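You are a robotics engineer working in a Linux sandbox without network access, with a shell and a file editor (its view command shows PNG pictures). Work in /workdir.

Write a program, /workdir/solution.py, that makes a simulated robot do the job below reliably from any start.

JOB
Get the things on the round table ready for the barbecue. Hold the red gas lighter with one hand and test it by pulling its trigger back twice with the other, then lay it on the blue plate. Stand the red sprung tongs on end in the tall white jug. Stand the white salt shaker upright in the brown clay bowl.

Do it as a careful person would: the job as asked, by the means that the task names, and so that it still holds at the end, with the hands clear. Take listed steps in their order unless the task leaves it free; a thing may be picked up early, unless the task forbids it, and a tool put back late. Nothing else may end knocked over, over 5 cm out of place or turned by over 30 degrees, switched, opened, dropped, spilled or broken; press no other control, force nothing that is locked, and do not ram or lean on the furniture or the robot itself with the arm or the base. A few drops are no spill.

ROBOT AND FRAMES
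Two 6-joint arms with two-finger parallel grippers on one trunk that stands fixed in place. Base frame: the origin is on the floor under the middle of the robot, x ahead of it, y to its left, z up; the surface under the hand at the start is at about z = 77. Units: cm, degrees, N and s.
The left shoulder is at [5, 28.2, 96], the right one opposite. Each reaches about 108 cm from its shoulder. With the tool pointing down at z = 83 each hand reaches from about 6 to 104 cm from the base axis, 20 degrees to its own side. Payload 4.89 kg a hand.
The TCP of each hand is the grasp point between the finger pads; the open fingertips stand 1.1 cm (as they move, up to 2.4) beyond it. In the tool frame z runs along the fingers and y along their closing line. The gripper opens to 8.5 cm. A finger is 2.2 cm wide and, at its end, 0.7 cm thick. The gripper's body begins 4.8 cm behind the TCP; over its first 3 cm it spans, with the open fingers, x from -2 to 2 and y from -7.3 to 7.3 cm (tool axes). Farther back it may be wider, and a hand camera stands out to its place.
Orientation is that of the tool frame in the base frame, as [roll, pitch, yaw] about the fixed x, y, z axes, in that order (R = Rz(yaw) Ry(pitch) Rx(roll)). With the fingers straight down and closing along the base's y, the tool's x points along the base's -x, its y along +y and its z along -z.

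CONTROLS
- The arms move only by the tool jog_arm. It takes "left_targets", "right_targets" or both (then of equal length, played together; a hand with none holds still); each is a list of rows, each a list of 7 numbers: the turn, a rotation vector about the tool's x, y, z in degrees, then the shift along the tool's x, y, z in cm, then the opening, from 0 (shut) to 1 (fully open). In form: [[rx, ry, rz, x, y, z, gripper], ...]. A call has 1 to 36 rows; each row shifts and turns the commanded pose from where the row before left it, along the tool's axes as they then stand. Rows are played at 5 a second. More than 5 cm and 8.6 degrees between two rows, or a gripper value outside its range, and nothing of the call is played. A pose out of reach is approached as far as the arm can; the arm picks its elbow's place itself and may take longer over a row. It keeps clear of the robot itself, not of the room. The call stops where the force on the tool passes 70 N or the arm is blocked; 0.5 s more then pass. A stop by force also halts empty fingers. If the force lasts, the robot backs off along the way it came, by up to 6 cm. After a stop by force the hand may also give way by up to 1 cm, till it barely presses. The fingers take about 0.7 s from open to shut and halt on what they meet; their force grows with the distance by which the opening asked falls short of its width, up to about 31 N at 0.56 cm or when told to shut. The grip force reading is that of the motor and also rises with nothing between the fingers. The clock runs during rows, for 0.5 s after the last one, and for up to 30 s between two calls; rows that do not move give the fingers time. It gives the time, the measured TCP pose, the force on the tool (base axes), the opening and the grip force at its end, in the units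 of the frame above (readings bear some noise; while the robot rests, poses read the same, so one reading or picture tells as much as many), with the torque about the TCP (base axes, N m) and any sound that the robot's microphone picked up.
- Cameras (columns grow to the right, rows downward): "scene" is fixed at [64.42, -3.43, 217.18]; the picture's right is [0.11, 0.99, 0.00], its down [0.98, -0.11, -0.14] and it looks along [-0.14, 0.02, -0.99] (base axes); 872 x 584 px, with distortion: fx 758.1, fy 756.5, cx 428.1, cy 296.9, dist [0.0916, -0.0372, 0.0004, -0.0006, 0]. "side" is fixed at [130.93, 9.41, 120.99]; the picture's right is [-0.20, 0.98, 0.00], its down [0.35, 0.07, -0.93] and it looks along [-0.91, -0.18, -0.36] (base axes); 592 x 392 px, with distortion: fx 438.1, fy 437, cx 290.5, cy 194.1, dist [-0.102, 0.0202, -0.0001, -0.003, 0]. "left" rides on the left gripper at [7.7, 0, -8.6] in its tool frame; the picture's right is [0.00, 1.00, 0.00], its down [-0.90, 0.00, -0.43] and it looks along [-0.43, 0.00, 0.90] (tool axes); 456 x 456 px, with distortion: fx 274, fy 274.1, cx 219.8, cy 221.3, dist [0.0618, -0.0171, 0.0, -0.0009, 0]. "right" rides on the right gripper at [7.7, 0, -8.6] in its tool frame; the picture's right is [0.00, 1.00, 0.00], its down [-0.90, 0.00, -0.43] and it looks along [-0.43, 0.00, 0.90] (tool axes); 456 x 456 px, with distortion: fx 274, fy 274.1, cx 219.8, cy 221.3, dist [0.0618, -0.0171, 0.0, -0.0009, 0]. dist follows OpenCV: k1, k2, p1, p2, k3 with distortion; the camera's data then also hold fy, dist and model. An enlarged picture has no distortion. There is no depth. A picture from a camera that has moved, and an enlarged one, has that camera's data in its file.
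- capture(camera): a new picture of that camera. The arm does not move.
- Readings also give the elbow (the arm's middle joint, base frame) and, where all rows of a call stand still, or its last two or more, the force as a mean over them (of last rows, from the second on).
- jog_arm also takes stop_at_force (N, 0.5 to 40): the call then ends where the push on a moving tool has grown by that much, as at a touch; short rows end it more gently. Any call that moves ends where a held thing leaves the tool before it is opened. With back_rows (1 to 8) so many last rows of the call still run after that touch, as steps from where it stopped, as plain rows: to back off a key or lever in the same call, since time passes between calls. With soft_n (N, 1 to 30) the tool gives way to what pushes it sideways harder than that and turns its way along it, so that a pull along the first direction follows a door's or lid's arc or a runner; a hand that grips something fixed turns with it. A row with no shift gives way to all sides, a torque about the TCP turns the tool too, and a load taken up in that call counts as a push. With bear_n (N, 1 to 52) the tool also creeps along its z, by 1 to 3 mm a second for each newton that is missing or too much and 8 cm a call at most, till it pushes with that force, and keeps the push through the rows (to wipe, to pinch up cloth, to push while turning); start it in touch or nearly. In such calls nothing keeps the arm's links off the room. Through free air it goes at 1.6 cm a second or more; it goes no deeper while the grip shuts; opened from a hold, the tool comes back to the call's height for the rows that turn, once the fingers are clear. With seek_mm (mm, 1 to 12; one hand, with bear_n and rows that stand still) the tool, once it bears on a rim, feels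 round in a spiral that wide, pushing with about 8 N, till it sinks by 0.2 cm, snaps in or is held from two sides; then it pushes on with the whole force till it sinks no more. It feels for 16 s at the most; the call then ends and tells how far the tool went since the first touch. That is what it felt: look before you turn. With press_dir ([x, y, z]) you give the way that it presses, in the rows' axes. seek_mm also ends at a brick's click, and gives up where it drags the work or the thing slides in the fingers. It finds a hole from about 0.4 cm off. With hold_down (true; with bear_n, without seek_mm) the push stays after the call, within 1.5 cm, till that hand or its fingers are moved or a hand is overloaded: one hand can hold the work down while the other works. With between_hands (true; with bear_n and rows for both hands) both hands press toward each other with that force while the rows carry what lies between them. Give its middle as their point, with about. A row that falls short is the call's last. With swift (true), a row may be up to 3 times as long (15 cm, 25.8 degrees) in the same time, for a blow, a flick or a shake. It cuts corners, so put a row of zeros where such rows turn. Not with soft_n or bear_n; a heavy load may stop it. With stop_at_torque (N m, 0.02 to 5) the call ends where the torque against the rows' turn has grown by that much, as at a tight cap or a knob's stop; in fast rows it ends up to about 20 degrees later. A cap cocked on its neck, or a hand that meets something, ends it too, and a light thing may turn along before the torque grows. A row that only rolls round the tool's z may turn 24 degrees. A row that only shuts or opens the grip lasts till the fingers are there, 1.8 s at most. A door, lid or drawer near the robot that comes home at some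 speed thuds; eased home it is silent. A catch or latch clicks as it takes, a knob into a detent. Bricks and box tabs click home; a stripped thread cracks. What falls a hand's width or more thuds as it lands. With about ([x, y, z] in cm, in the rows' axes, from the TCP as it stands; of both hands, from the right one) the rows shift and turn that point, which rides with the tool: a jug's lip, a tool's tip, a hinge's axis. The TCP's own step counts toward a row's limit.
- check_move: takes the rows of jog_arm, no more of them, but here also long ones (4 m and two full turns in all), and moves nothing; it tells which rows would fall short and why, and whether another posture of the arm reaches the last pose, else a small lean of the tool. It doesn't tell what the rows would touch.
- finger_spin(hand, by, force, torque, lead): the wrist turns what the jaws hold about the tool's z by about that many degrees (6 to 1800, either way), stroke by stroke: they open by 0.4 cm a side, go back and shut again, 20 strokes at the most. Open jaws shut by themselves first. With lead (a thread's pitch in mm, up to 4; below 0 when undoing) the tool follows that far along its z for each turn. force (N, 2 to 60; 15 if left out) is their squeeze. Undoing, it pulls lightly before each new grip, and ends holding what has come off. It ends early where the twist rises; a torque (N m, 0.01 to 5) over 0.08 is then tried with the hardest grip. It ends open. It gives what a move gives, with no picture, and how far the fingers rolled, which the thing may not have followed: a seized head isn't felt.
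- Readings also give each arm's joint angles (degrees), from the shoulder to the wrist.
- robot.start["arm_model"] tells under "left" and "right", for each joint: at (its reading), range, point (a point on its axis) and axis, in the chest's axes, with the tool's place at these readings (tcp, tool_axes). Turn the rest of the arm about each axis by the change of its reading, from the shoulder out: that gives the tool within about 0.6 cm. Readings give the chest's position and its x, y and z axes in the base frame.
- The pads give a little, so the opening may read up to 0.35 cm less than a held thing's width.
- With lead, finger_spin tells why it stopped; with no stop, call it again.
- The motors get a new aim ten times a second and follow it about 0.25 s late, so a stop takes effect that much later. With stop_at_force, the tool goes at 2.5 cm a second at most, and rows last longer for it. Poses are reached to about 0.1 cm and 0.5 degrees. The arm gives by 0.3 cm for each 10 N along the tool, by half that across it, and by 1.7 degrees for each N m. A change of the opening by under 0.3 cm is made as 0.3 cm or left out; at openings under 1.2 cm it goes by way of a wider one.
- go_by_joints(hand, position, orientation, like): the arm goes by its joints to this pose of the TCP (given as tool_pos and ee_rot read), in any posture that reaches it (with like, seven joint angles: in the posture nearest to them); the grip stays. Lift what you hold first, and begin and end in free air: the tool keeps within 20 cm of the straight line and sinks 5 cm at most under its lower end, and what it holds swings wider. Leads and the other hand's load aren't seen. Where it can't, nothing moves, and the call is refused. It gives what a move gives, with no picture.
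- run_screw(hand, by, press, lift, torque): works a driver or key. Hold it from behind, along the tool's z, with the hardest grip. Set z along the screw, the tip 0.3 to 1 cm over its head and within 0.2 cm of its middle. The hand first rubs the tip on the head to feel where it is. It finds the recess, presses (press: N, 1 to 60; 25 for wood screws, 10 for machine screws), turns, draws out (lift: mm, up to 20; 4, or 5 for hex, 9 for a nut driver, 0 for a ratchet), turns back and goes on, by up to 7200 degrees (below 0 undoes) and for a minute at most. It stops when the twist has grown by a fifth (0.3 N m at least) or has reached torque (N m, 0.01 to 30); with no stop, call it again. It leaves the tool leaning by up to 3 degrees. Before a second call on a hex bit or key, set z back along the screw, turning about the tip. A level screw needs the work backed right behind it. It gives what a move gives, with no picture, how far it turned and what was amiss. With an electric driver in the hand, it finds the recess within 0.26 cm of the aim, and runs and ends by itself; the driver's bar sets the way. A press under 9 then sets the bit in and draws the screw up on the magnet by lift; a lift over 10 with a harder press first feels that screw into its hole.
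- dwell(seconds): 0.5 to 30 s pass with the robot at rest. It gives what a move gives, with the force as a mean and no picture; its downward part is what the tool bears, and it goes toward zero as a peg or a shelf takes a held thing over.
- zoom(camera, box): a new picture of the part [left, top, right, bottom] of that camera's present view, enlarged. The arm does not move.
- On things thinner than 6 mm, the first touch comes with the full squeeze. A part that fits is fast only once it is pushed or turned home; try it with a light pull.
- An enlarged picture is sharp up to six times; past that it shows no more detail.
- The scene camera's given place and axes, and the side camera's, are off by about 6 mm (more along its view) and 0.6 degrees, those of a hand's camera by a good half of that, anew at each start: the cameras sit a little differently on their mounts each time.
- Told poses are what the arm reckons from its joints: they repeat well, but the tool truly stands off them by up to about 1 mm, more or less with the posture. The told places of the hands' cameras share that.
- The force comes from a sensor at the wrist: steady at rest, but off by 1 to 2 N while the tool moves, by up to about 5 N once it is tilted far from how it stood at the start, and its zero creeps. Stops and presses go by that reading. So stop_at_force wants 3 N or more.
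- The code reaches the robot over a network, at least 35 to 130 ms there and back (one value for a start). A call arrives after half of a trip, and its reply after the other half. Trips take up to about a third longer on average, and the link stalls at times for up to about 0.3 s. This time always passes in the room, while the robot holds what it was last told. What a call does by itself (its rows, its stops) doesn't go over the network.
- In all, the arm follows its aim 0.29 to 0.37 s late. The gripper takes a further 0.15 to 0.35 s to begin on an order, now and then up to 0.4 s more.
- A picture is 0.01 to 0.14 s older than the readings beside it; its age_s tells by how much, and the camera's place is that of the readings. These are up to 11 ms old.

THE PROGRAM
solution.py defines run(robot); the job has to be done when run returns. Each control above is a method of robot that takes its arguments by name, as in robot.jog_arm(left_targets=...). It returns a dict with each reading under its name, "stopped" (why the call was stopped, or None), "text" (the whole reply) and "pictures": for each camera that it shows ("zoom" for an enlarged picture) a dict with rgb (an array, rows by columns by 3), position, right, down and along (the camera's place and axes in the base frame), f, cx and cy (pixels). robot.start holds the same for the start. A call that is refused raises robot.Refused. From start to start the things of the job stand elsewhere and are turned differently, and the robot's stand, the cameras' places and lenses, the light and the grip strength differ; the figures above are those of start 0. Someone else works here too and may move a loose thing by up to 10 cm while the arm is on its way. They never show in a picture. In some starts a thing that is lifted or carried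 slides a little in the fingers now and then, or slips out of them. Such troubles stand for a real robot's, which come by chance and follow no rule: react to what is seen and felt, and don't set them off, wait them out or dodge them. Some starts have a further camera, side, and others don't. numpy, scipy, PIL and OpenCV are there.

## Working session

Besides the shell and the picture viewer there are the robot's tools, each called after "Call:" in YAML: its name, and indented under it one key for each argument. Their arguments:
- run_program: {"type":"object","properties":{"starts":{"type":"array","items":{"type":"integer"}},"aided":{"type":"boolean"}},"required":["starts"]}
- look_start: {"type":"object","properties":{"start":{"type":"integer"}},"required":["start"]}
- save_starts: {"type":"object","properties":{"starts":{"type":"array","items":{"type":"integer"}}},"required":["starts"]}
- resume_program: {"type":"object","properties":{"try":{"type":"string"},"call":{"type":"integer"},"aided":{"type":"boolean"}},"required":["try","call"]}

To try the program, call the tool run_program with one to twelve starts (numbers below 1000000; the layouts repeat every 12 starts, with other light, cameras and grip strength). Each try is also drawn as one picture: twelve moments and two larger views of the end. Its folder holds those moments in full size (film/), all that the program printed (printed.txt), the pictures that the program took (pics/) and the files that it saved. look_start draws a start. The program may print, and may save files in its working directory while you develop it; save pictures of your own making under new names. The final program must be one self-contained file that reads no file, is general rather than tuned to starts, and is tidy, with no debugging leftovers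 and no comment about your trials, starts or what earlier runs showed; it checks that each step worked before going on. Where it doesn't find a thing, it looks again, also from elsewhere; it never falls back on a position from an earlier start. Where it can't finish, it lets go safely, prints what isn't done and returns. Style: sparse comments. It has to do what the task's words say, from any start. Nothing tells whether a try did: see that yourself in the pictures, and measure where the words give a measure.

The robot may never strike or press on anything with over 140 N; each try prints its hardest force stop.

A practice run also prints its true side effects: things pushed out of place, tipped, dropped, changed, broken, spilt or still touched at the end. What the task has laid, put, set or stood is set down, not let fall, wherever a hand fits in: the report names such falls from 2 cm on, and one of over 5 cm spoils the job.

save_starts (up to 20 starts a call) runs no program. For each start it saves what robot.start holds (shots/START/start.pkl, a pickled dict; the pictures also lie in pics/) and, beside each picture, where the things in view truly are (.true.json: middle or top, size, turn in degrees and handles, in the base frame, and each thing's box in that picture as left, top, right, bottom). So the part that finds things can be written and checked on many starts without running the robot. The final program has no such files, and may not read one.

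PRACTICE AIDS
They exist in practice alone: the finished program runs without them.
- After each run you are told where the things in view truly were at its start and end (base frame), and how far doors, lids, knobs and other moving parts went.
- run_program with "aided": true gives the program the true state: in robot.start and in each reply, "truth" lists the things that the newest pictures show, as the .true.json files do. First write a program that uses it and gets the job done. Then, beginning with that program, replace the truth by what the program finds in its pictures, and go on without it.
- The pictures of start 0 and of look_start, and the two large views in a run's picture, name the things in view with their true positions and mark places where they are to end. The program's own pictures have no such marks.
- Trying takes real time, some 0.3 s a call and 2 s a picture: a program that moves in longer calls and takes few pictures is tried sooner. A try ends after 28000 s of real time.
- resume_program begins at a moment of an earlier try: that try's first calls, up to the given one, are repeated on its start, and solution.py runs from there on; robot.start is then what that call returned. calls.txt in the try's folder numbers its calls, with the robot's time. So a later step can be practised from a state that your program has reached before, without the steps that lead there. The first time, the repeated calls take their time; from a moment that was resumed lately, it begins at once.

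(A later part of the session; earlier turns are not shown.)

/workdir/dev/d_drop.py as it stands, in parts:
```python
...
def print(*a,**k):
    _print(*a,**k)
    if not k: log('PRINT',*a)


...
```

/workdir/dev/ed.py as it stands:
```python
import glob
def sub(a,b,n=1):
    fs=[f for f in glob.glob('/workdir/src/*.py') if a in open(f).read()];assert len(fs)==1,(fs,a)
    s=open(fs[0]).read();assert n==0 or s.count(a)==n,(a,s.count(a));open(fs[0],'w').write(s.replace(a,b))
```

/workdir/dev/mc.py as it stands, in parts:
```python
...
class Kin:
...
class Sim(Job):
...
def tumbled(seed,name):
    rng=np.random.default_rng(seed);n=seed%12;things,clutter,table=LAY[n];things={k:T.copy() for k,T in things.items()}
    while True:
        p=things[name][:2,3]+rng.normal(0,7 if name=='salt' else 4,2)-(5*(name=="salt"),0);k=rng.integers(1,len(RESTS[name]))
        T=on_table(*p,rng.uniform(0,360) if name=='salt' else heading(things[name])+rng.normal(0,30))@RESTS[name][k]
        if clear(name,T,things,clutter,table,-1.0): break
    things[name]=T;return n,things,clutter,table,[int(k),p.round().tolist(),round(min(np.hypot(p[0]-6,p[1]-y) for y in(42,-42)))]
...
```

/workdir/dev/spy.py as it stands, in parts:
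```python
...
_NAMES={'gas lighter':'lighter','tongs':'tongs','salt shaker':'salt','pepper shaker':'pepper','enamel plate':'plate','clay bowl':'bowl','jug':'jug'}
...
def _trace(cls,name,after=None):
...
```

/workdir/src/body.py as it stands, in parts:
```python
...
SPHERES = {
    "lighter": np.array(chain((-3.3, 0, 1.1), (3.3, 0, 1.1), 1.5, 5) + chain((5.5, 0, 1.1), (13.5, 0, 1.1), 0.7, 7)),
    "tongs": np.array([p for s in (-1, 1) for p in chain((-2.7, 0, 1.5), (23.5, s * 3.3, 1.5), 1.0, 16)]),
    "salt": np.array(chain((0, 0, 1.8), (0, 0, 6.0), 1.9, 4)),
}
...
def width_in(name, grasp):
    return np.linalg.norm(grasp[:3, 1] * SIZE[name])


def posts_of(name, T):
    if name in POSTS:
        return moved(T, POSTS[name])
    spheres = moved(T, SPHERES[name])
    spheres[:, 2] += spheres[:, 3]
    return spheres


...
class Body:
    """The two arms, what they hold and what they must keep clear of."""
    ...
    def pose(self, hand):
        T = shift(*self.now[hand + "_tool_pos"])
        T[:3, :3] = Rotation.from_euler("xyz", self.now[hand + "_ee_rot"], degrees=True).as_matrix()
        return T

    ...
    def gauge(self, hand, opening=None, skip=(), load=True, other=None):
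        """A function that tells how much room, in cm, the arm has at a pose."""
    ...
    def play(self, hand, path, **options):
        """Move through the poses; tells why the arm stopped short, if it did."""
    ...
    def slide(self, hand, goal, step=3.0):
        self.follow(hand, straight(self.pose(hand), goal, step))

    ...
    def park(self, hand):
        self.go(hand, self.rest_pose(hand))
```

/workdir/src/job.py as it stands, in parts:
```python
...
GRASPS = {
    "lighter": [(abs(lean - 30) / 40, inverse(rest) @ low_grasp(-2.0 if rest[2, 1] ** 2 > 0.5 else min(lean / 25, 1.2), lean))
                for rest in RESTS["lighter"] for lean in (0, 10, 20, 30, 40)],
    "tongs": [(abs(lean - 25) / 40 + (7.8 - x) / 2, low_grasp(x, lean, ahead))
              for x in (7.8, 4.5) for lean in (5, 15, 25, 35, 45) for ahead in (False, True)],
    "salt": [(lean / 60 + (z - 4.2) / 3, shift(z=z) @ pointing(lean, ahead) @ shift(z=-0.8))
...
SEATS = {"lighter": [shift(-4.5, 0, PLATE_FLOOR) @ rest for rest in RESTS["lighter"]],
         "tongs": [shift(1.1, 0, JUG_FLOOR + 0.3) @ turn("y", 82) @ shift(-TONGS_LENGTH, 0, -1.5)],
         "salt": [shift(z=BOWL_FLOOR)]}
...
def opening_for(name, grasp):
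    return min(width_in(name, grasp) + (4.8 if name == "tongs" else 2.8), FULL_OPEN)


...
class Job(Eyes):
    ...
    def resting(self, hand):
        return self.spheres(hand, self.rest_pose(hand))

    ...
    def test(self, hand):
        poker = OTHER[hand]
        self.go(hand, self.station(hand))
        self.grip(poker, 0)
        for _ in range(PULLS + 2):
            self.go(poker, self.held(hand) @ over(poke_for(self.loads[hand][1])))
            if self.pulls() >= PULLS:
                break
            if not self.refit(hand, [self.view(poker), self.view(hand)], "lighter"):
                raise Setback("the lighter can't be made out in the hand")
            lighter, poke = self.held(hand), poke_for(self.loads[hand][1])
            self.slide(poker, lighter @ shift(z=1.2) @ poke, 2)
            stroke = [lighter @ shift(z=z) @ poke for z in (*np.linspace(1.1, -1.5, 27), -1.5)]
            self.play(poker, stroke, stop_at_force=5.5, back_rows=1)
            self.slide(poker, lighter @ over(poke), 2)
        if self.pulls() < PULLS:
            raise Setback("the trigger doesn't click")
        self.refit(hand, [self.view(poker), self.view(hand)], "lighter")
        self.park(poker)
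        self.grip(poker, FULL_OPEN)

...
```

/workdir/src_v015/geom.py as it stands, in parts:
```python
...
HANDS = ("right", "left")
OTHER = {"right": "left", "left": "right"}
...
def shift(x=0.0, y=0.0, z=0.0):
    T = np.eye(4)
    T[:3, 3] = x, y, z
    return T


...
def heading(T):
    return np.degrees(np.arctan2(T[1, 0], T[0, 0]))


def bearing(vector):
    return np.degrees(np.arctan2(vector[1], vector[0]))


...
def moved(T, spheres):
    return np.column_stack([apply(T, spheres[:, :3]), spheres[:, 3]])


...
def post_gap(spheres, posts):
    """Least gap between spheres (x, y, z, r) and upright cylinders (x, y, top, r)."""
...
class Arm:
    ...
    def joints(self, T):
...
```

```bash
cd /workdir && cat > /tmp/t2.py <<'E'
import sys;sys.argv=['x']
src=open('/workdir/dev/mc.py').read().split("if __name__")[0];exec(src)
for seed in (35,19,21,9,43,38,57,27,70,33,69):
    n,things,clutter,table,note=tumbled(seed,'salt');k=Kin(n);j=Sim(k);k.job=j;j.current=None;j.last={}
    for h in HANDS: j.park(h)
    j.things,j.clutter,j.table=things,clutter,table;things.pop('tongs');things['standing tongs']=things['jug'];things['lighter']=things['plate']@SEATS['lighter'][0]
    P=things['salt'];near={k:round(post_gap(moved(P,SPHERES['salt']),posts_of(k,T)),1) for k,T in things.items() if k!='salt'}
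    out=[]
    for hand in HANDS:
        for c,g in GRASPS['lying salt']:
            if j.arms[hand].joints(P@g) is not None:
                room=j.gauge(hand,opening_for('salt',g),skip=['salt'],other=j.resting(OTHER[hand]))
                out.append((round(min(room(P@g@shift(z=-b)) for b in (0,4.5,9)),1),hand[0],round(width_in('salt',g),1),round(np.degrees(np.arccos(-(P@g)[2,2])))))
    print(seed,note,'phi',round((bearing(-P[:3,2])-bearing(P[:3,3]-j.arms['left' if P[1,3]>0 else 'right'].base))%180),{k:v for k,v in near.items() if v<15},sorted(out)[::-1][:4])
E
python3 /tmp/t2.py | sed 's/np.float64//g'
```

```text
35 [1, [87.0, 1.0], 91] phi 131 {'bowl': (-0.1), 'pepper': (9.1)} [((-0.5), 'l', (3.7), 0), ((-0.5), 'l', (3.7), 0), ((-0.8), 'l', (3.7), 0), ((-0.8), 'l', (3.7), 0)]
19 [1, [96.0, -4.0], 98] phi 74 {'bowl': (12.3), 'pepper': (-0.3)} [((-0.9), 'r', (7.7), 40), ((-1.1), 'r', (7.7), 50), ((-1.1), 'l', (7.7), 60), ((-1.2), 'r', (7.7), 30)]
21 [1, [101.0, 15.0], 99] phi 94 {'bowl': (6.9), 'pepper': (11.7)} [((-6.4), 'l', (7.7), 30), ((-6.4), 'l', (7.7), 30), ((-7.9), 'l', (7.7), 40), ((-9.5), 'l', (7.7), 50)]
9 [1, [103.0, 12.0], 102] phi 167 {'bowl': (7.8), 'pepper': (7.1)} [((-6.5), 'l', (3.7), 30), ((-6.5), 'l', (3.7), 30), ((-7.1), 'l', (3.7), 40), ((-7.4), 'l', (3.7), 60)]
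43 [1, [100.0, -7.0], 101] phi 167 {'bowl': (13.9), 'pepper': (4.4)} [((-0.1), 'r', (3.7), 40), ((-0.3), 'r', (3.7), 30), ((-0.3), 'r', (3.7), 30), ((-1.3), 'r', (3.7), 50)]
38 [1, [102.0, 7.0], 102] phi 176 {'bowl': (14.1), 'pepper': (4.2)} [((-7.9), 'l', (3.7), 40), ((-8.4), 'l', (3.7), 30), ((-8.4), 'l', (3.7), 30), ((-9.6), 'l', (3.7), 60)]
57 [1, [101.0, 8.0], 101] phi 144 {'bowl': (3.4), 'pepper': (8.5)} [((-1.2), 'r', (7.7), 50), ((-1.2), 'l', (7.7), 50), ((-2.2), 'r', (7.7), 60), ((-2.2), 'l', (7.7), 60)]
27 [1, [105.0, 63.0], 101] phi 31 {'pepper': (9.5)} [((-5.1), 'l', (3.7), 40), ((-5.8), 'l', (3.7), 50), ((-7.0), 'l', (3.7), 30), ((-7.0), 'l', (3.7), 30)]
70 [1, [106.0, -65.0], 102] phi 127 {} [((-6.7), 'r', (7.7), 40), ((-8.2), 'r', (7.7), 50), ((-9.6), 'r', (7.7), 60)]
33 [1, [101.0, 0.0], 104] phi 125 {'bowl': (-0.3), 'pepper': (9.3)} [((-0.9), 'r', (7.7), 40), ((-1.2), 'r', (7.7), 50), ((-2.4), 'r', (7.7), 60), ((-3.9), 'l', (3.7), 30)]
69 [1, [104.0, 7.0], 104] phi 152 {'bowl': (4.9), 'pepper': (5.7)} [((-7.0), 'l', (3.7), 60), ((-8.1), 'l', (3.7), 50), ((-8.6), 'l', (3.7), 40), ((-9.6), 'l', (3.7), 30)]
```

```bash
cd /workdir && cat /tmp/s1.txt /tmp/s2.txt | grep " OK " | sed 's/.*cpu [0-9]* //' | sort | uniq -c | sort -rn | cut -c1-250 | head -12; (timeout 560 python3 dev/mc.py 0 48 > /tmp/n1.txt &  timeout 560 python3 dev/mc.py 48 96 > /tmp/n2.txt; wait); cat /tmp/n1.txt /tmp/n2.txt | wc -l;  cat /tmp/n1.txt /tmp/n2.txt | grep -v "cpu [0-9]* $" | cut -c1-260
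```

```text
     24 
     23 the right hand can't reach the bowl with this grasp. (aside) 
      7 the left hand can't reach the bowl with this grasp. (aside) 
96
4 lay 4 ['plate', 'jug'] FAIL [True, False, True] rows 1483 cpu 10 the right hand can't reach the jug with this grasp. (aside) the left hand can't reach the jug with this grasp. (aside) the right hand can't reach the jug with this grasp. (aside) the right hand
18 lay 6 ['salt', 'bowl'] FAIL [True, True, False] rows 647 cpu 12 The tongs would bar the way to the salt. neither hand can get at the salt. The tongs would bar the way to the salt. neither hand can get at the salt. The tongs would bar the way to the salt. ne
63 lay 3 ['salt', 'plate'] OK rows 701 cpu 13 The tongs would bar the way to the salt. (aside) 
87 lay 3 ['jug', 'plate'] OK rows 671 cpu 14 The tongs would bar the way to the salt. (aside) 
```

```bash
cd /workdir && cat dev/d_job.py dev/drop.py dev/spy.py dev/build.py && python3 dev/build.py d_job
```

```text
def _lean(g): return round(float(np.degrees(np.arccos(np.clip(-g[2,2],-1,1)))))
_trace(Job,'plan',lambda s,a,r:(r[0],_lean(r[1]),'ahead' if r[1][2,0]>0 else 'behind'))
_trace(Job,'station',lambda s,a,r:r[:3,3].round())
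_trace(Job,'still_there',lambda s,a,r:(r,s.robot.errors([a[1]])))
_trace(Job,'refit',lambda s,a,r:(r,_lean(s.loads[a[0]][1]),s.loads[a[0]][1][:3,3].round(2)))
_trace(Job,'vessel_stays',lambda s,a,r:(r,s.robot.errors([a[1]])))
_trace(Job,'lined_up',lambda s,a,r:r)
_trace(Job,'lower',lambda s,a,r:(round(r,2),s.now[a[0]+'_force']))
_trace(Job,'in_place',lambda s,a,r:r)
for _m in ('pick','test','place','put_aside','regroup','release'): _trace(Job,_m)
def _wrap(name,fmt):
    f=globals()[name]
    def g(*a,**k):
        r=f(*a,**k);log('  ',name,fmt(a,r));return r
    globals()[name]=g
_wrap('fit_held',lambda a,r:(a[1],round(r[0],2),np.round(apart(r[1],a[2]),1)))
_bs=Job.best_seat
def _best_seat(s,hand,name,grasp,seats,start):
    r=_bs(s,hand,name,grasp,seats,start)
    if hand in s.loads: log('   seat',np.round(r[:2],2),None if r[2] is None else s.arms[hand].joints(r[2]@grasp).round())
    return r
Job.best_seat=_best_seat
_ji=Job.__init__
def _init(s,robot):
    spy=Spy(robot);_ji(s,spy);spy.body=s
Job.__init__=_init
_print=print
def print(*a,**k):
    _print(*a,**k)
    if not k: log('PRINT',*a)


# practice harness: let the load go at a random row of the carry
_rng=np.random.default_rng();_left={};_dropped=set();DROP=('lighter','tongs','salt')
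_jog=Body.jog
def _jog2(s,hand,rows,**o):
    name=s.loads[hand][0] if hand in s.loads else None
    if name in DROP and name not in _dropped:
        _left.setdefault(name,int(_rng.integers(3,{'lighter':28,'tongs':36,'salt':22}[name])))
        if len(rows)>_left[name] or o.get('stop_at_force'):
            k=0 if o.get('stop_at_force') else _left[name];_dropped.add(name)
            rest=[] if o.get('stop_at_force') else rows[k:k+3]
            rows=(rows[:k]+[r[:6]+[1.0] for r in rest]+[[0,0,0,0,0,0,1.0]]*2)[-36:]
            s.now=s.robot.jog_arm(**{hand+'_targets':rows})
            log('DROP',name,'tcp',s.pose(hand)[:3,3].round())
            _l=s.loads.pop(hand);s.now=s.robot.jog_arm(**{hand+'_targets':[[0,0,0,0,0,0,0.0]]});s.loads[hand]=_l
            return _jog(s,hand,[[0,0,0,0,0,0,0.0]])
        _left[name]-=len(rows)
    return _jog(s,hand,rows,**o)
Body.jog=_jog2


import pickle as _pk, time as _tm
_NAMES={'gas lighter':'lighter','tongs':'tongs','salt shaker':'salt','pepper shaker':'pepper','enamel plate':'plate','clay bowl':'bowl','jug':'jug'}
_logf=open('log.txt','w')
def log(*a):
    print(*[np.round(x,2) if isinstance(x,(np.ndarray,float,np.floating)) else x for x in a],file=_logf,flush=True)
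def _true_pose(t):
    n=_NAMES[t['name']];T=on_table(*t['centre'][:2],t['yaw'])
    return T@shift({'lighter':-4.75,'tongs':-11.4,'jug':-2.15}.get(n,0),-1.55*(n=='tongs'))
class Spy:
    def __init__(s,robot):
        s.r=robot;s.start=robot.start;s.Refused=robot.Refused;s.truth={};s.n=0;s.body=None;s.note(robot.start,'start')
    def note(s,r,what):
        for t in r.get('truth') or []:
            if 'centre' in t:
                n=t['name'];old=s.truth.get(n)
                held={l[0]:(h,l[1]) for h,l in s.body.loads.items()} if s.body else {}
                if old and _NAMES.get(n) not in held and n not in('lighter trigger','tea sachet') and np.linalg.norm(np.subtract(old['centre'],t['centre']))>0.3:
                    log('   ** MOVED',n,old['centre'],old['yaw'],'->',t['centre'],t['yaw'],t['tilt'],'call',s.n,what)
                s.truth[n]=t
                if _NAMES.get(n) in held and 'left_tool_pos' in r:
                    h,g=held[_NAMES[n]]
                    T=shift(*r[h+'_tool_pos']);T[:3,:3]=Rotation.from_euler('xyz',r[h+'_ee_rot'],degrees=True).as_matrix();O=T@inverse(g)
                    log('   held',n,apply(inverse(O),t['centre']),'tilt',t['tilt'],'believed',np.degrees(np.arccos(np.clip(O[2,2],-1,1))).round(),'z',t['foot_top_z'],'open',r[h+'_opening'],r[h+'_gripper_force'],'t',r['time_s'],'call',s.n)
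        if r.get('heard'): log('   heard',r['heard'],'call',s.n,s.truth.get('lighter trigger',{}).get('now'))
        if r.get('stopped'): log('   stopped:',r['stopped'][:70],'call',s.n)
    def __getattr__(s,k):
        f=getattr(s.r,k)
        def g(**kw):
            r=f(**kw);s.n+=1;s.note(r,k)
            if k in('capture','zoom'):
                c=dict(list(r['pictures'].values())[0]);c['png']=cv2.imencode('.png',c.pop('rgb'))[1]
                b=s.body;rec=dict(kind=k,camera=kw['camera'],pic=c,truth={n:dict(t) for n,t in s.truth.items()},seen=[t['name'] for t in r.get('truth') or []],call=s.n,
                    now={a:v for a,v in b.now.items() if a not in('pictures','truth','text')},loads=dict(b.loads),things=dict(b.things),mounts=dict(b.mounts),clutter=b.clutter,table=b.table)
                with open('data.pkl','ab') as fh: _pk.dump(rec,fh)
            return r
        return g
    def errors(s,names=None):
        o=[]
        for n,t in s.truth.items():
            m=_NAMES.get(n)
            if m and (names is None or m in names):
                if m not in s.body.things: o.append(f'{m} MISSING');continue
                D=inverse(_true_pose(t))@s.body.things[m];o.append(f'{m} {D[0,3]:.1f} {D[1,3]:.1f}'+(f' {heading(D):.0f}' if m in('lighter','tongs','jug') else ''))
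        return ' | '.join(o)
def _trace(cls,name,after=None):
    f=getattr(cls,name)
    def g(self,*a,**k):
        args=[x for x in a if isinstance(x,(str,int,float))];t0=_tm.process_time()
        try: r=f(self,*a,**k)
        except Setback as e: log(name,args,'SETBACK',e,'call',self.robot.n);raise
        log(name,args,after(self,a,r) if after else '','call',self.robot.n,'t',self.now['time_s'],'cpu',round(_tm.process_time()-t0,1));return r
    setattr(cls,name,g)
import sys
parts=['geom','body','view','eyes','job']
code=''.join(open(f'/workdir/src/{p}.py').read() for p in parts if __import__('os').path.exists(f'/workdir/src/{p}.py'))
if len(sys.argv)>1: code+=open('/workdir/dev/spy.py').read()+open(f'/workdir/dev/{sys.argv[1]}.py').read()
compile(code,'solution.py','exec');open('/workdir/solution.py','w').write(code);print(code.count('\n'),'lines')
1490 lines
```

Call:
run_program:
  starts: [44]
  aided: true

```text
start 44: the program ran to its end; ended at 264 s after 127 calls; force stops 0; side effects: none; picture: runs/019_start44/film.png
truly, at the start (base frame, cm): gas lighter middle [47.3, -6.3, 78.1], turned -13.0 degrees; lighter trigger middle [44.6, -5.7, 79.6], slid to -0.0 (shut 0.0, open 0.4); enamel plate middle [52.9, -28.3, 78.1], turned 76.0 degrees; tongs middle [52.5, 23.0, 78.5], turned -81.0 degrees; jug top [65.5, 21.7, 77.4], turned -26.0 degrees; salt shaker middle [105.3, -5.0, 80.8], turned -136.0 degrees; clay bowl middle [67.8, -4.0, 80.1], turned 0.0 degrees; jug middle [67.4, 20.8, 85.0], turned -26.0 degrees; tea sachet middle [85.7, 21.8, 80.1], turned 110.0 degrees
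truly, at the end (base frame, cm): gas lighter middle [53.3, -28.2, 79.3], turned 60.0 degrees; lighter trigger middle [51.9, -30.6, 80.8], slid to -0.0 (shut 0.0, open 0.4); enamel plate middle [52.9, -28.3, 78.1], turned 76.0 degrees; tongs middle [67.2, 20.9, 90.8], turned -87.0 degrees; jug top [65.6, 21.7, 77.4], turned -26.0 degrees; salt shaker middle [67.5, -4.1, 81.3], turned -126.0 degrees; clay bowl middle [67.8, -4.0, 80.1], turned 0.0 degrees
truly, parts that move: lighter trigger slides from 0 (shut) to 4 (open) mm: -0 at the start, -0 to 2.9 on the way, -0 at the end
All done.
```

```bash
cd /workdir && grep -v "^spot" runs/019_start44/log.txt | sed 's/np.float64//g; s/array//g' | cut -c1-170 | head -90
```

```text
plan ['lighter'] ('right', 30, 'behind') call 21 t 58.2 cpu 1.3
plan ['lighter'] ('right', 30, 'behind') call 24 t 62.8 cpu 1.2
still_there ['right', 'lighter'] (True, 'lighter -0.1 -0.0 -0') call 27 t 68.6 cpu 0.1
still_there ['right', 'lighter'] (True, 'lighter -0.0 -0.0 -0') call 29 t 69.8 cpu 0.1
   held gas lighter [ 4.8  -0.05  1.11] tilt 0 believed 0.0 z [81.0, 83.2] open 2.58 30.7 t 77.1 call 33
pick ['lighter']  call 33 t 77.1 cpu 3.2
station ['right'] [ 42. -10.  87.] call 33 t 77.1 cpu 0.1
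   held gas lighter [ 4.74 -0.05  1.06] tilt 0 believed 0.0 z [84.0, 86.2] open 2.58 30.7 t 80.7 call 34
   held gas lighter [ 4.73 -0.04  1.07] tilt 0 believed 0.0 z [84.0, 86.2] open 2.58 31.0 t 82.5 call 35
   held gas lighter [ 4.75 -0.04  1.07] tilt 0 believed 0.0 z [84.0, 86.2] open 2.58 31.3 t 86.0 call 36
   fit_held ('lighter', 0.82, ([0.2, 2. ]))
refit ['right', 'lighter'] (True, 32, ([ 0.02, -0.01,  2.85])) call 38 t 86.0 cpu 0.9
   held gas lighter [ 4.81 -0.05  1.14] tilt 0 believed 2.0 z [84.0, 86.2] open 2.58 31.1 t 89.1 call 39
   held gas lighter [ 4.85 -0.05  1.09] tilt 0 believed 2.0 z [83.7, 86.0] open 2.58 31.0 t 94.8 call 40
   heard click call 40 0.29
   held gas lighter [4.85 0.04 1.14] tilt 0 believed 2.0 z [83.8, 86.0] open 2.58 30.4 t 96.9 call 41
   fit_held ('lighter', 0.83, ([0.1, 0.5]))
refit ['right', 'lighter'] (True, 32, ([-0.05, -0.01,  2.87])) call 43 t 96.9 cpu 0.9
   held gas lighter [ 4.78 -0.05  1.11] tilt 0 believed 2.0 z [83.8, 86.0] open 2.58 30.6 t 100.0 call 44
   held gas lighter [ 4.74 -0.02  1.2 ] tilt 0 believed 2.0 z [83.5, 85.8] open 2.58 30.4 t 105.7 call 45
   heard click call 45 0.29
   held gas lighter [ 4.75 -0.02  1.14] tilt 0 believed 2.0 z [83.5, 85.9] open 2.58 31.0 t 107.9 call 46
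   fit_held ('lighter', 0.86, ([0.1, 1. ]))
refit ['right', 'lighter'] (True, 31, ([-0.05, -0.01,  2.81])) call 48 t 107.9 cpu 0.8
   held gas lighter [ 4.71 -0.03  0.94] tilt 0 believed 1.0 z [83.5, 85.9] open 2.58 30.5 t 112.2 call 49
   held gas lighter [ 4.72 -0.04  0.96] tilt 0 believed 1.0 z [83.5, 85.9] open 2.58 30.5 t 114.0 call 50
test ['right']  call 50 t 114.0 cpu 3.3
   seat [0.88 0.94] [-22.  15. 142. 162.  60. -80.]
   held gas lighter [4.7  0.   0.17] tilt 1 believed 0.0 z [81.5, 84.0] open 2.58 30.7 t 116.3 call 51
   held gas lighter [4.72 0.01 0.19] tilt 1 believed 0.0 z [81.5, 83.9] open 2.58 30.2 t 120.3 call 52
vessel_stays ['plate'] (True, 'plate -0.1 -0.2') call 53 t 120.3 cpu 0.1
lined_up ['right'] True call 53 t 120.3 cpu 0.2
   held gas lighter [4.78 0.03 0.24] tilt 1 believed 0.0 z [81.4, 83.9] open 2.58 30.9 t 121.4 call 54
   held gas lighter [4.73 0.01 0.17] tilt 1 believed 0.0 z [79.0, 81.5] open 2.58 30.8 t 123.1 call 55
   held gas lighter [4.78 0.01 0.22] tilt 1 believed 0.0 z [78.1, 80.6] open 2.58 30.4 t 125.3 call 56
   stopped: stopped in row 8 (right hand): the force on the tool changed by as muc call 56
   held gas lighter [4.77 0.01 0.23] tilt 1 believed 0.0 z [78.1, 80.6] open 2.58 30.8 t 126.5 call 57
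   stopped: stopped in row 3 (right hand): the force on the tool changed by as muc call 57
lower ['right'] ((1.17), [-0.7, 0.9, 2.0]) call 57 t 126.5 cpu 0.0
vessel_stays ['plate'] (True, 'plate -0.1 -0.2') call 58 t 126.5 cpu 0.0
release ['right']  call 62 t 132.5 cpu 0.0
place ['right']  call 62 t 132.5 cpu 0.6
vessel_stays ['plate'] (True, 'plate -0.1 -0.2') call 65 t 138.7 cpu 0.0
in_place ['lighter'] True call 65 t 138.7 cpu 0.2
plan ['salt'] ('right', 40, 'ahead') call 65 t 138.7 cpu 0.6
plan ['tongs'] ('left', 25, 'behind') call 68 t 144.8 cpu 0.8
plan ['tongs'] ('left', 25, 'behind') call 70 t 148.4 cpu 0.6
still_there ['left', 'tongs'] (True, 'tongs 0.2 0.2 -0') call 73 t 153.7 cpu 0.1
still_there ['left', 'tongs'] (True, 'tongs 0.3 0.1 -0') call 75 t 155.0 cpu 0.1
   ** MOVED tongs [52.5, 23.0, 78.5] -81.0 -> [50.9, 22.8, 78.5] -88.0 0 call 78 jog_arm
   held tongs [11.14 -0.12  1.54] tilt 0 believed 0.0 z [111.8, 114.9] open 1.33 30.9 t 166.0 call 79
pick ['tongs']  call 79 t 166.0 cpu 2.4
   seat [0.55 0.93] [ 25.  34.  85.  98. 145. -65.]
   held tongs [11.12 -0.17  1.48] tilt 82 believed 82.0 z [99.3, 126.7] open 1.33 31.4 t 169.2 call 80
   held tongs [11.09 -0.17  1.48] tilt 82 believed 82.0 z [99.3, 126.7] open 1.33 30.9 t 172.7 call 81
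vessel_stays ['jug'] (True, 'jug -0.1 0.1 2') call 82 t 172.7 cpu 0.0
   fit_held ('shut tongs', 0.84, ([0.4, 0.5]))
refit ['left', 'shut tongs'] (True, 25, ([6.59, 0.04, 2.75])) call 82 t 172.7 cpu 0.8
lined_up ['left'] True call 82 t 172.7 cpu 1.0
   held tongs [10.97 -0.11  1.2 ] tilt 82 believed 82.0 z [99.3, 126.7] open 1.33 30.6 t 174.5 call 83
   held tongs [10.96 -0.13  1.21] tilt 82 believed 82.0 z [81.2, 108.6] open 1.33 30.2 t 182.4 call 84
   held tongs [10.94 -0.15  1.2 ] tilt 82 believed 82.0 z [79.3, 106.7] open 1.33 30.8 t 184.0 call 85
   held tongs [11.02 -0.13  1.26] tilt 82 believed 82.0 z [77.3, 104.8] open 1.33 30.5 t 187.9 call 86
   stopped: stopped in row 17 (left hand): the force on the tool changed by as muc call 86
   held tongs [11.02 -0.12  1.26] tilt 82 believed 82.0 z [77.3, 104.7] open 1.33 30.7 t 189.1 call 87
   stopped: stopped in row 3 (left hand): the force on the tool changed by as much call 87
lower ['left'] ((-0.02), [-2.0, 0.8, 0.6]) call 87 t 189.1 cpu 0.1
vessel_stays ['jug'] (True, 'jug -0.1 0.1 2') call 88 t 189.1 cpu 0.0
   ** MOVED tongs [65.5, 22.9, 91.0] -142.0 -> [67.3, 21.3, 90.9] -101.0 88 call 89 jog_arm
   ** MOVED tongs [67.2, 21.2, 90.9] -101.0 -> [67.2, 20.9, 90.8] -87.0 90 call 91 jog_arm
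release ['left']  call 92 t 195.3 cpu 0.0
place ['left']  call 92 t 195.3 cpu 1.3
vessel_stays ['jug'] (True, 'jug -0.2 0.2 2') call 95 t 202.5 cpu 0.0
in_place ['tongs'] True call 95 t 202.5 cpu 0.3
plan ['salt'] ('right', 40, 'ahead') call 98 t 208.2 cpu 0.6
plan ['salt'] ('right', 40, 'ahead') call 100 t 211.2 cpu 0.6
still_there ['right', 'salt'] (True, 'salt -0.1 -0.1') call 103 t 218.9 cpu 0.1
still_there ['right', 'salt'] (True, 'salt -0.1 -0.2') call 105 t 220.1 cpu 0.1
   held salt shaker [-0.08 -0.04  3.81] tilt 0 believed 0.0 z [83.0, 90.7] open 3.81 30.6 t 227.8 call 109
pick ['salt']  call 109 t 227.8 cpu 1.8
   seat [1.02 1.22] [ 16.  38. 110. 186.  75. 161.]
   held salt shaker [-0.08 -0.06  3.79] tilt 0 believed 0.0 z [88.4, 96.1] open 3.81 30.7 t 231.9 call 110
   held salt shaker [-0.08  0.02  3.8 ] tilt 0 believed 0.0 z [88.4, 96.1] open 3.81 30.5 t 235.6 call 111
vessel_stays ['bowl'] (True, 'bowl -0.2 -0.0') call 112 t 235.6 cpu 0.1
lined_up ['right'] True call 112 t 235.6 cpu 0.2
   held salt shaker [-0.01 -0.02  3.82] tilt 0 believed 0.0 z [88.4, 96.1] open 3.81 30.8 t 236.7 call 113
   held salt shaker [-0.05 -0.07  3.82] tilt 1 believed 1.0 z [79.5, 87.3] open 3.81 30.4 t 241.0 call 114
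   held salt shaker [-0.07 -0.01  3.85] tilt 0 believed 0.0 z [77.5, 85.2] open 3.81 30.8 t 244.9 call 115
   stopped: stopped in row 17 (right hand): the force on the tool changed by as mu call 115
   held salt shaker [-0.07 -0.01  3.85] tilt 0 believed 0.0 z [77.5, 85.2] open 3.81 30.9 t 246.2 call 116
```

View /workdir/runs/019_start44/film.png

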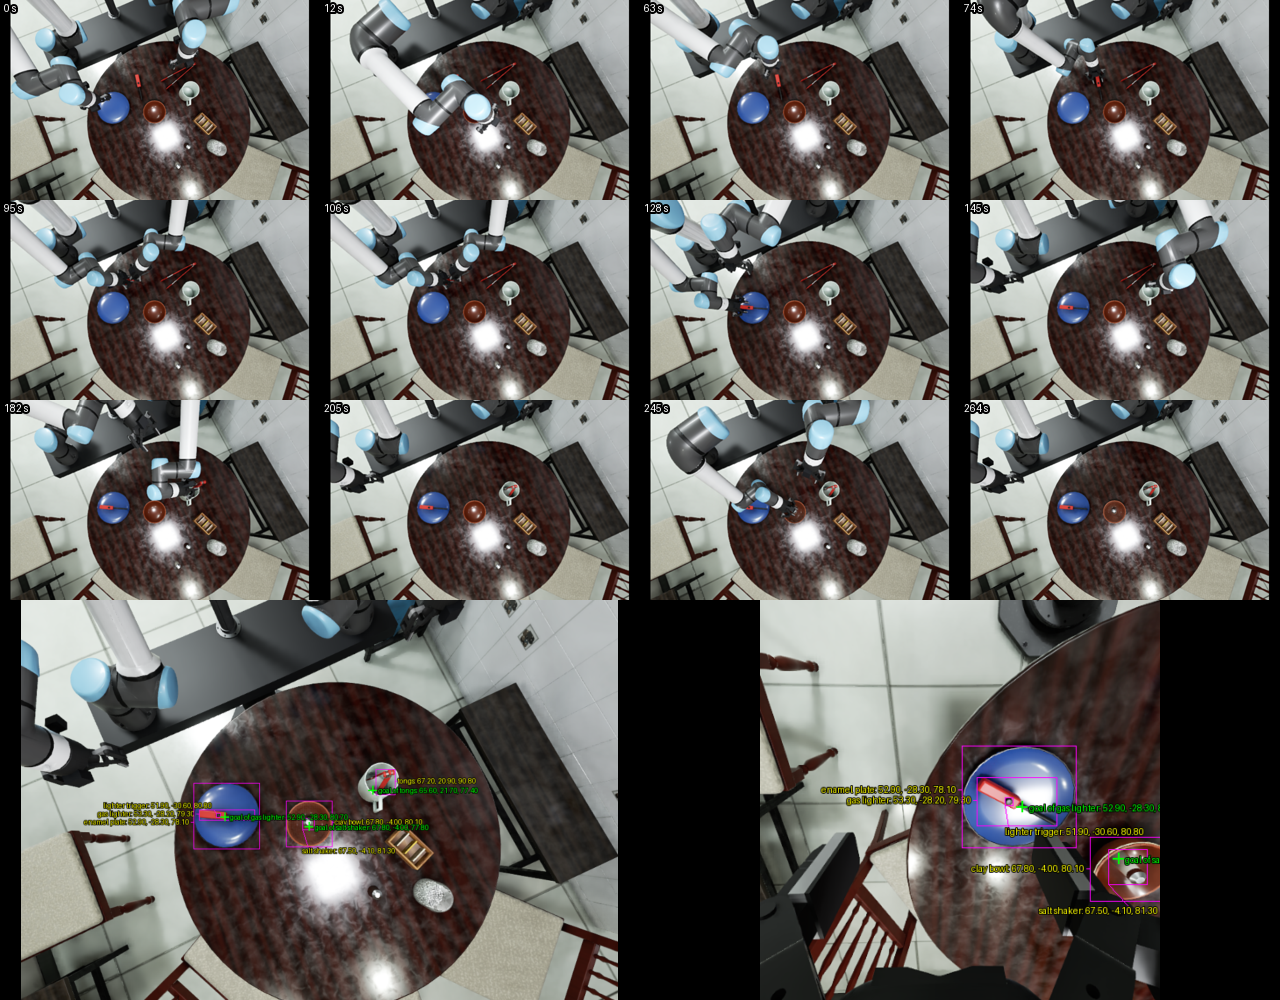

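```bash
cd /workdir && ls dev runs | tr '\n' ' ' && sed -n 36,44p runs/019_start44/calls.txt | cut -c1-300 && cat > dev/d_trig.py <<'E'


def run(robot):
    b=Body(robot);b.asked={'left':0.0,'right':0.0}
    print(b.now['left_force'],b.now['right_force'])
    T0=b.pose('left');L=b.pose('right')
    for k in range(26):
        b.play('left',[shift(z=-0.1*(k+1))@T0]*2)
        r=robot.capture(camera='left') if False else b.now
        t=[x for x in (r.get('truth') or []) if x['name']=='lighter trigger']
        print(k,b.now['left_force'],b.now['right_force'],b.now.get('heard'),t[0].get('now') if t else None,(b.pose('left')-T0)[2,3].round(2),(b.pose('right')-L)[2,3].round(2))
        if b.now['left_force'][2]>11: break
    b.slide('left',T0)
E
python3 dev/build.py d_trig
```

```text
dev: __pycache__ a.png aided1.py b.png build.py d_drop.py d_job.py d_press.py d_survey.py data.py drop.py ed.py ld.py lib0.py ly.py ly2.py ly3.py m0.png m1.png m2.png mc.py mo.py mont.py rect.py shk.npy shk.py shk2.py shk3.py shk4.py shk5.py shk6.py slides.py spy.py t1.py tr.py vis.py  runs: 002_start0 003_start0 004_start0 005_start0 006_start0 007_start0 008_start1 008_start10 008_start11 008_start12 008_start2 008_start3 008_start4 008_start5 008_start6 008_start7 008_start8 008_start9 009_start0 009_start1 009_start10 009_start11 009_start2 009_start3 009_start4 009_start5 009_start6 009_start7 009_start8 009_start9 010_start0 010_start1 011_start0 011_start1 012_start0 013_start0 014_start10 014_start11 014_start2 014_start3 014_start4 014_start5 014_start6 014_start7 014_start8 014_start9 015_start20 015_start21 015_start22 015_start23 015_start24 015_start25 015_start26 015_start27 015_start28 015_start29 015_start30 015_start31 016_start32 016_start33 016_start34 016_start35 016_start36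 016_start37 016_start38 016_start39 016_start40 016_start41 016_start42 016_start43 017_start32 018_start33 018_start34 018_start35 018_start36 018_start37 018_start38 018_start39 018_start40 018_start41 018_start42 018_start43 019_start44 36 86.0 s jog_arm
37 86.0 s capture
38 86.2 s capture
39 89.1 s jog_arm
40 94.8 s jog_arm
41 96.9 s jog_arm
42 97.0 s capture
43 97.1 s capture
44 100.0 s jog_arm
1473 lines
```

Call:
resume_program:
  try: "019_start44"
  call: 39
  aided: true

```text
start 44: the program ran to its end; ended at 115 s after 23 calls; force stops 0; side effects: lighter is still touched; picture: runs/020_start44/film.png
truly, at the start (base frame, cm): gas lighter middle [47.3, -6.3, 78.1], turned -13.0 degrees; lighter trigger middle [44.6, -5.7, 79.6], slid to -0.0 (shut 0.0, open 0.4); enamel plate middle [52.9, -28.3, 78.1], turned 76.0 degrees; tongs middle [52.5, 23.0, 78.5], turned -81.0 degrees; jug top [65.5, 21.7, 77.4], turned -26.0 degrees; salt shaker middle [105.3, -5.0, 80.8], turned -136.0 degrees; clay bowl middle [67.8, -4.0, 80.1], turned 0.0 degrees; jug middle [67.4, 20.8, 85.0], turned -26.0 degrees; tea sachet middle [85.7, 21.8, 80.1], turned 110.0 degrees
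truly, at the end (base frame, cm): gas lighter middle [42.1, -5.2, 85.1], turned 90.0 degrees; lighter trigger middle [42.1, -8.0, 86.6], slid to -0.0 (shut 0.0, open 0.4); enamel plate middle [52.9, -28.3, 78.1], turned 76.0 degrees; tongs middle [52.5, 23.0, 78.5], turned -81.0 degrees; jug top [65.5, 21.7, 77.4], turned -26.0 degrees; salt shaker middle [105.3, -5.0, 80.8], turned -136.0 degrees; clay bowl middle [67.8, -4.0, 80.1], turned 0.0 degrees; jug middle [67.4, 20.8, 85.0], turned -26.0 degrees
truly, parts that move: lighter trigger slides from 0 (shut) to 4 (open) mm: -0 at the start, -0 to 4 on the way, -0 at the end
[0.2, -0.4, 0.6] [-0.5, -0.1, 0.1]
0 [0.3, -0.3, 0.6] [-0.6, 0.1, 0.0] None -0.0 -0.11 0.0
1 [0.4, -0.5, 0.7] [-0.7, 0.3, 0.1] None -0.0 -0.22 0.01
2 [0.7, -0.9, 0.7] [-0.5, 0.1, 0.2] None -0.0 -0.32 0.0
3 [0.6, -0.3, 0.0] [-0.4, -0.1, 0.2] None -0.0 -0.39 0.0
4 [0.4, 0.1, 0.3] [-0.5, 0.0, 0.2] None -0.0 -0.52 0.0
5 [0.9, -0.2, 0.7] [-0.6, 0.1, 0.2] None -0.0 -0.6 0.0
6 [0.7, -0.6, 0.7] [-0.4, 0.0, 0.1] None -0.0 -0.68 0.0
7 [0.6, 0.1, 1.1] [-0.4, 0.0, -0.1] None -0.0 -0.81 0.0
8 [1.0, 0.0, 1.2] [-0.4, 0.0, 0.3] None -0.0 -0.9 0.0
9 [0.4, 0.3, 1.2] [-0.4, -0.2, 0.1] None -0.0 -1.01 0.0
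10 [1.0, -0.3, 1.1] [-0.5, -0.1, 0.1] None -0.0 -1.1 0.0
11 [1.0, -0.4, 1.3] [-0.5, 0.2, 0.1] None -0.0 -1.17 0.0
12 [1.1, -0.6, 1.3] [-0.7, 0.2, 0.2] None -0.0 -1.3 0.0
13 [1.1, 0.0, 1.3] [-0.6, -0.7, -0.7] None 0.02 -1.37 -0.02
14 [1.1, -0.7, 2.1] [-0.9, 0.0, -1.5] None 0.15 -1.54 -0.04
15 [0.2, -1.5, 2.4] [0.0, 0.5, -1.4] None 0.18 -1.56 -0.04
16 [1.3, 0.5, 3.2] [-1.1, -1.3, -2.1] click 0.31 -1.69 -0.05
17 [0.1, -0.1, 3.5] [0.0, -0.6, -2.3] None 0.37 -1.76 -0.05
18 [0.4, 1.6, 5.0] [-0.8, -2.4, -4.0] None 0.4 -1.84 -0.08
19 [-0.4, 0.1, 7.6] [-0.3, -1.6, -5.9] None 0.4 -1.94 -0.15
20 [0.0, 1.9, 9.9] [-0.5, -2.8, -8.7] None 0.4 -2.01 -0.21
21 [-0.6, 2.7, 12.2] [0.5, -3.5, -10.8] None 0.4 -2.1 -0.29
```

```bash
cd /workdir && cat > dev/d_trig.py <<'E'


def run(robot):
    b=Body(robot);b.asked={'left':0.0,'right':0.0}
    T0=b.pose('left');L=b.pose('right')
    for extra,rep in ((0,1),(0.2,1),(0.3,1),(0.2,1),(0.3,1)):
        stroke=[shift(z=z-1.2)@T0 for z in (*np.linspace(1.1,-1.5,27),-1.5-extra)]
        b.play('left',stroke,stop_at_force=5.5,back_rows=1)
        t=[x for x in (b.now.get('truth') or []) if x['name']=='lighter trigger']
        print(extra,b.now['left_force'],b.now['right_force'],b.now.get('heard'),t[0].get('now') if t else None,(b.pose('left')-T0)[2,3].round(2),(b.pose('right')-L)[2,3].round(2),b.now['stopped'])
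        if extra==0: print(b.now['text'][:500])
        b.slide('left',T0)
E
python3 dev/build.py d_trig
```

```text
1472 lines
```

Call:
resume_program:
  try: "019_start44"
  call: 39
  aided: true

```text
start 44: the program ran to its end; ended at 125 s after 10 calls; force stops 0; side effects: lighter is still touched; picture: runs/021_start44/film.png
truly, at the start (base frame, cm): gas lighter middle [47.3, -6.3, 78.1], turned -13.0 degrees; lighter trigger middle [44.6, -5.7, 79.6], slid to -0.0 (shut 0.0, open 0.4); enamel plate middle [52.9, -28.3, 78.1], turned 76.0 degrees; tongs middle [52.5, 23.0, 78.5], turned -81.0 degrees; jug top [65.5, 21.7, 77.4], turned -26.0 degrees; salt shaker middle [105.3, -5.0, 80.8], turned -136.0 degrees; clay bowl middle [67.8, -4.0, 80.1], turned 0.0 degrees; jug middle [67.4, 20.8, 85.0], turned -26.0 degrees; tea sachet middle [85.7, 21.8, 80.1], turned 110.0 degrees
truly, at the end (base frame, cm): gas lighter middle [42.0, -5.2, 84.5], turned 90.0 degrees; lighter trigger middle [42.0, -8.0, 86.0], slid to -0.0 (shut 0.0, open 0.4); enamel plate middle [52.9, -28.3, 78.1], turned 76.0 degrees; tongs middle [52.5, 23.0, 78.5], turned -81.0 degrees; jug top [65.5, 21.7, 77.4], turned -26.0 degrees; salt shaker middle [105.3, -5.0, 80.8], turned -136.0 degrees; clay bowl middle [67.8, -4.0, 80.1], turned 0.0 degrees; jug middle [67.4, 20.8, 85.0], turned -26.0 degrees
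truly, parts that move: lighter trigger slides from 0 (shut) to 4 (open) mm: -0 at the start, -0 to 4 on the way, -0 at the end
0 [0.6, 0.2, 3.0] [-0.7, -1.0, -2.4] click 0.34 -1.84 -0.14 None
time_s: 94.8
left_tool_pos: [41.98, -7.49, 89.04]
left_ee_rot: [179.9, 31.6, 89.9]
left_force: [0.6, 0.2, 3.0]
left_mean force: [0.53, 0.08, 2.81]
left_torque: [0.03, 0.06, -0.02]
left_opening: 0.0
left_gripper_force: 21.3
left_joint angles: [30.6, 19.6, 0.0, 119.0, 156.0, 63.2, -55.3]
left_elbow: [17.9, 34.2, 136.02]
right_tool_pos: [42.09, -10.05, 86.8]
right_ee_rot: [180.0, 30.3, -90.1]
right_force: [-0.7, -1.0, -2.4]
right_mean force: [-0.81, -0.93, -2.32]
right_torque: [0.0, -0.09, -0.07]
r
0.2 [0.3, -0.6, 4.0] [-0.7, -0.3, -4.0] click 0.4 -2.02 -0.26 None
0.3 [0.2, -1.0, 5.7] [-0.6, -0.4, -4.7] click 0.4 -2.22 -0.45 None
0.2 [0.2, 0.0, 4.1] [-0.7, -0.4, -3.0] click 0.4 -2.27 -0.52 None
0.3 [0.7, -0.1, 5.0] [-0.5, -0.4, -3.7] click 0.4 -2.43 -0.68 None
```

```bash
cd /workdir && python3 - <<'E'
exec(open('dev/ed.py').read())
sub("(*np.linspace(1.1, -1.5, 27), -1.5)]","(*np.linspace(1.1, -1.5, 27), -1.75)]")
E
cat dev/d_job.py dev/drop.py > dev/d_jobdrop.py; cat >> dev/d_jobdrop.py <<'E'
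_trace(Job,'inspect',lambda s,a,r:(s.things[a[0]][:3,2].round(2),s.things[a[0]][:3,3].round(1),round(heading(s.things[a[0]])),{k:v for k,v in [t for n,t in s.robot.truth.items() if _NAMES.get(n)==a[0]][0].items() if k in('centre','yaw','tilt','foot_top_z')}))
_trace(Job,'locate',lambda s,a,r:(s.things[a[0]][:3,2].round(1),s.things[a[0]][:3,3].round(1)))
E
python3 dev/build.py d_jobdrop
```

```text
1512 lines
```

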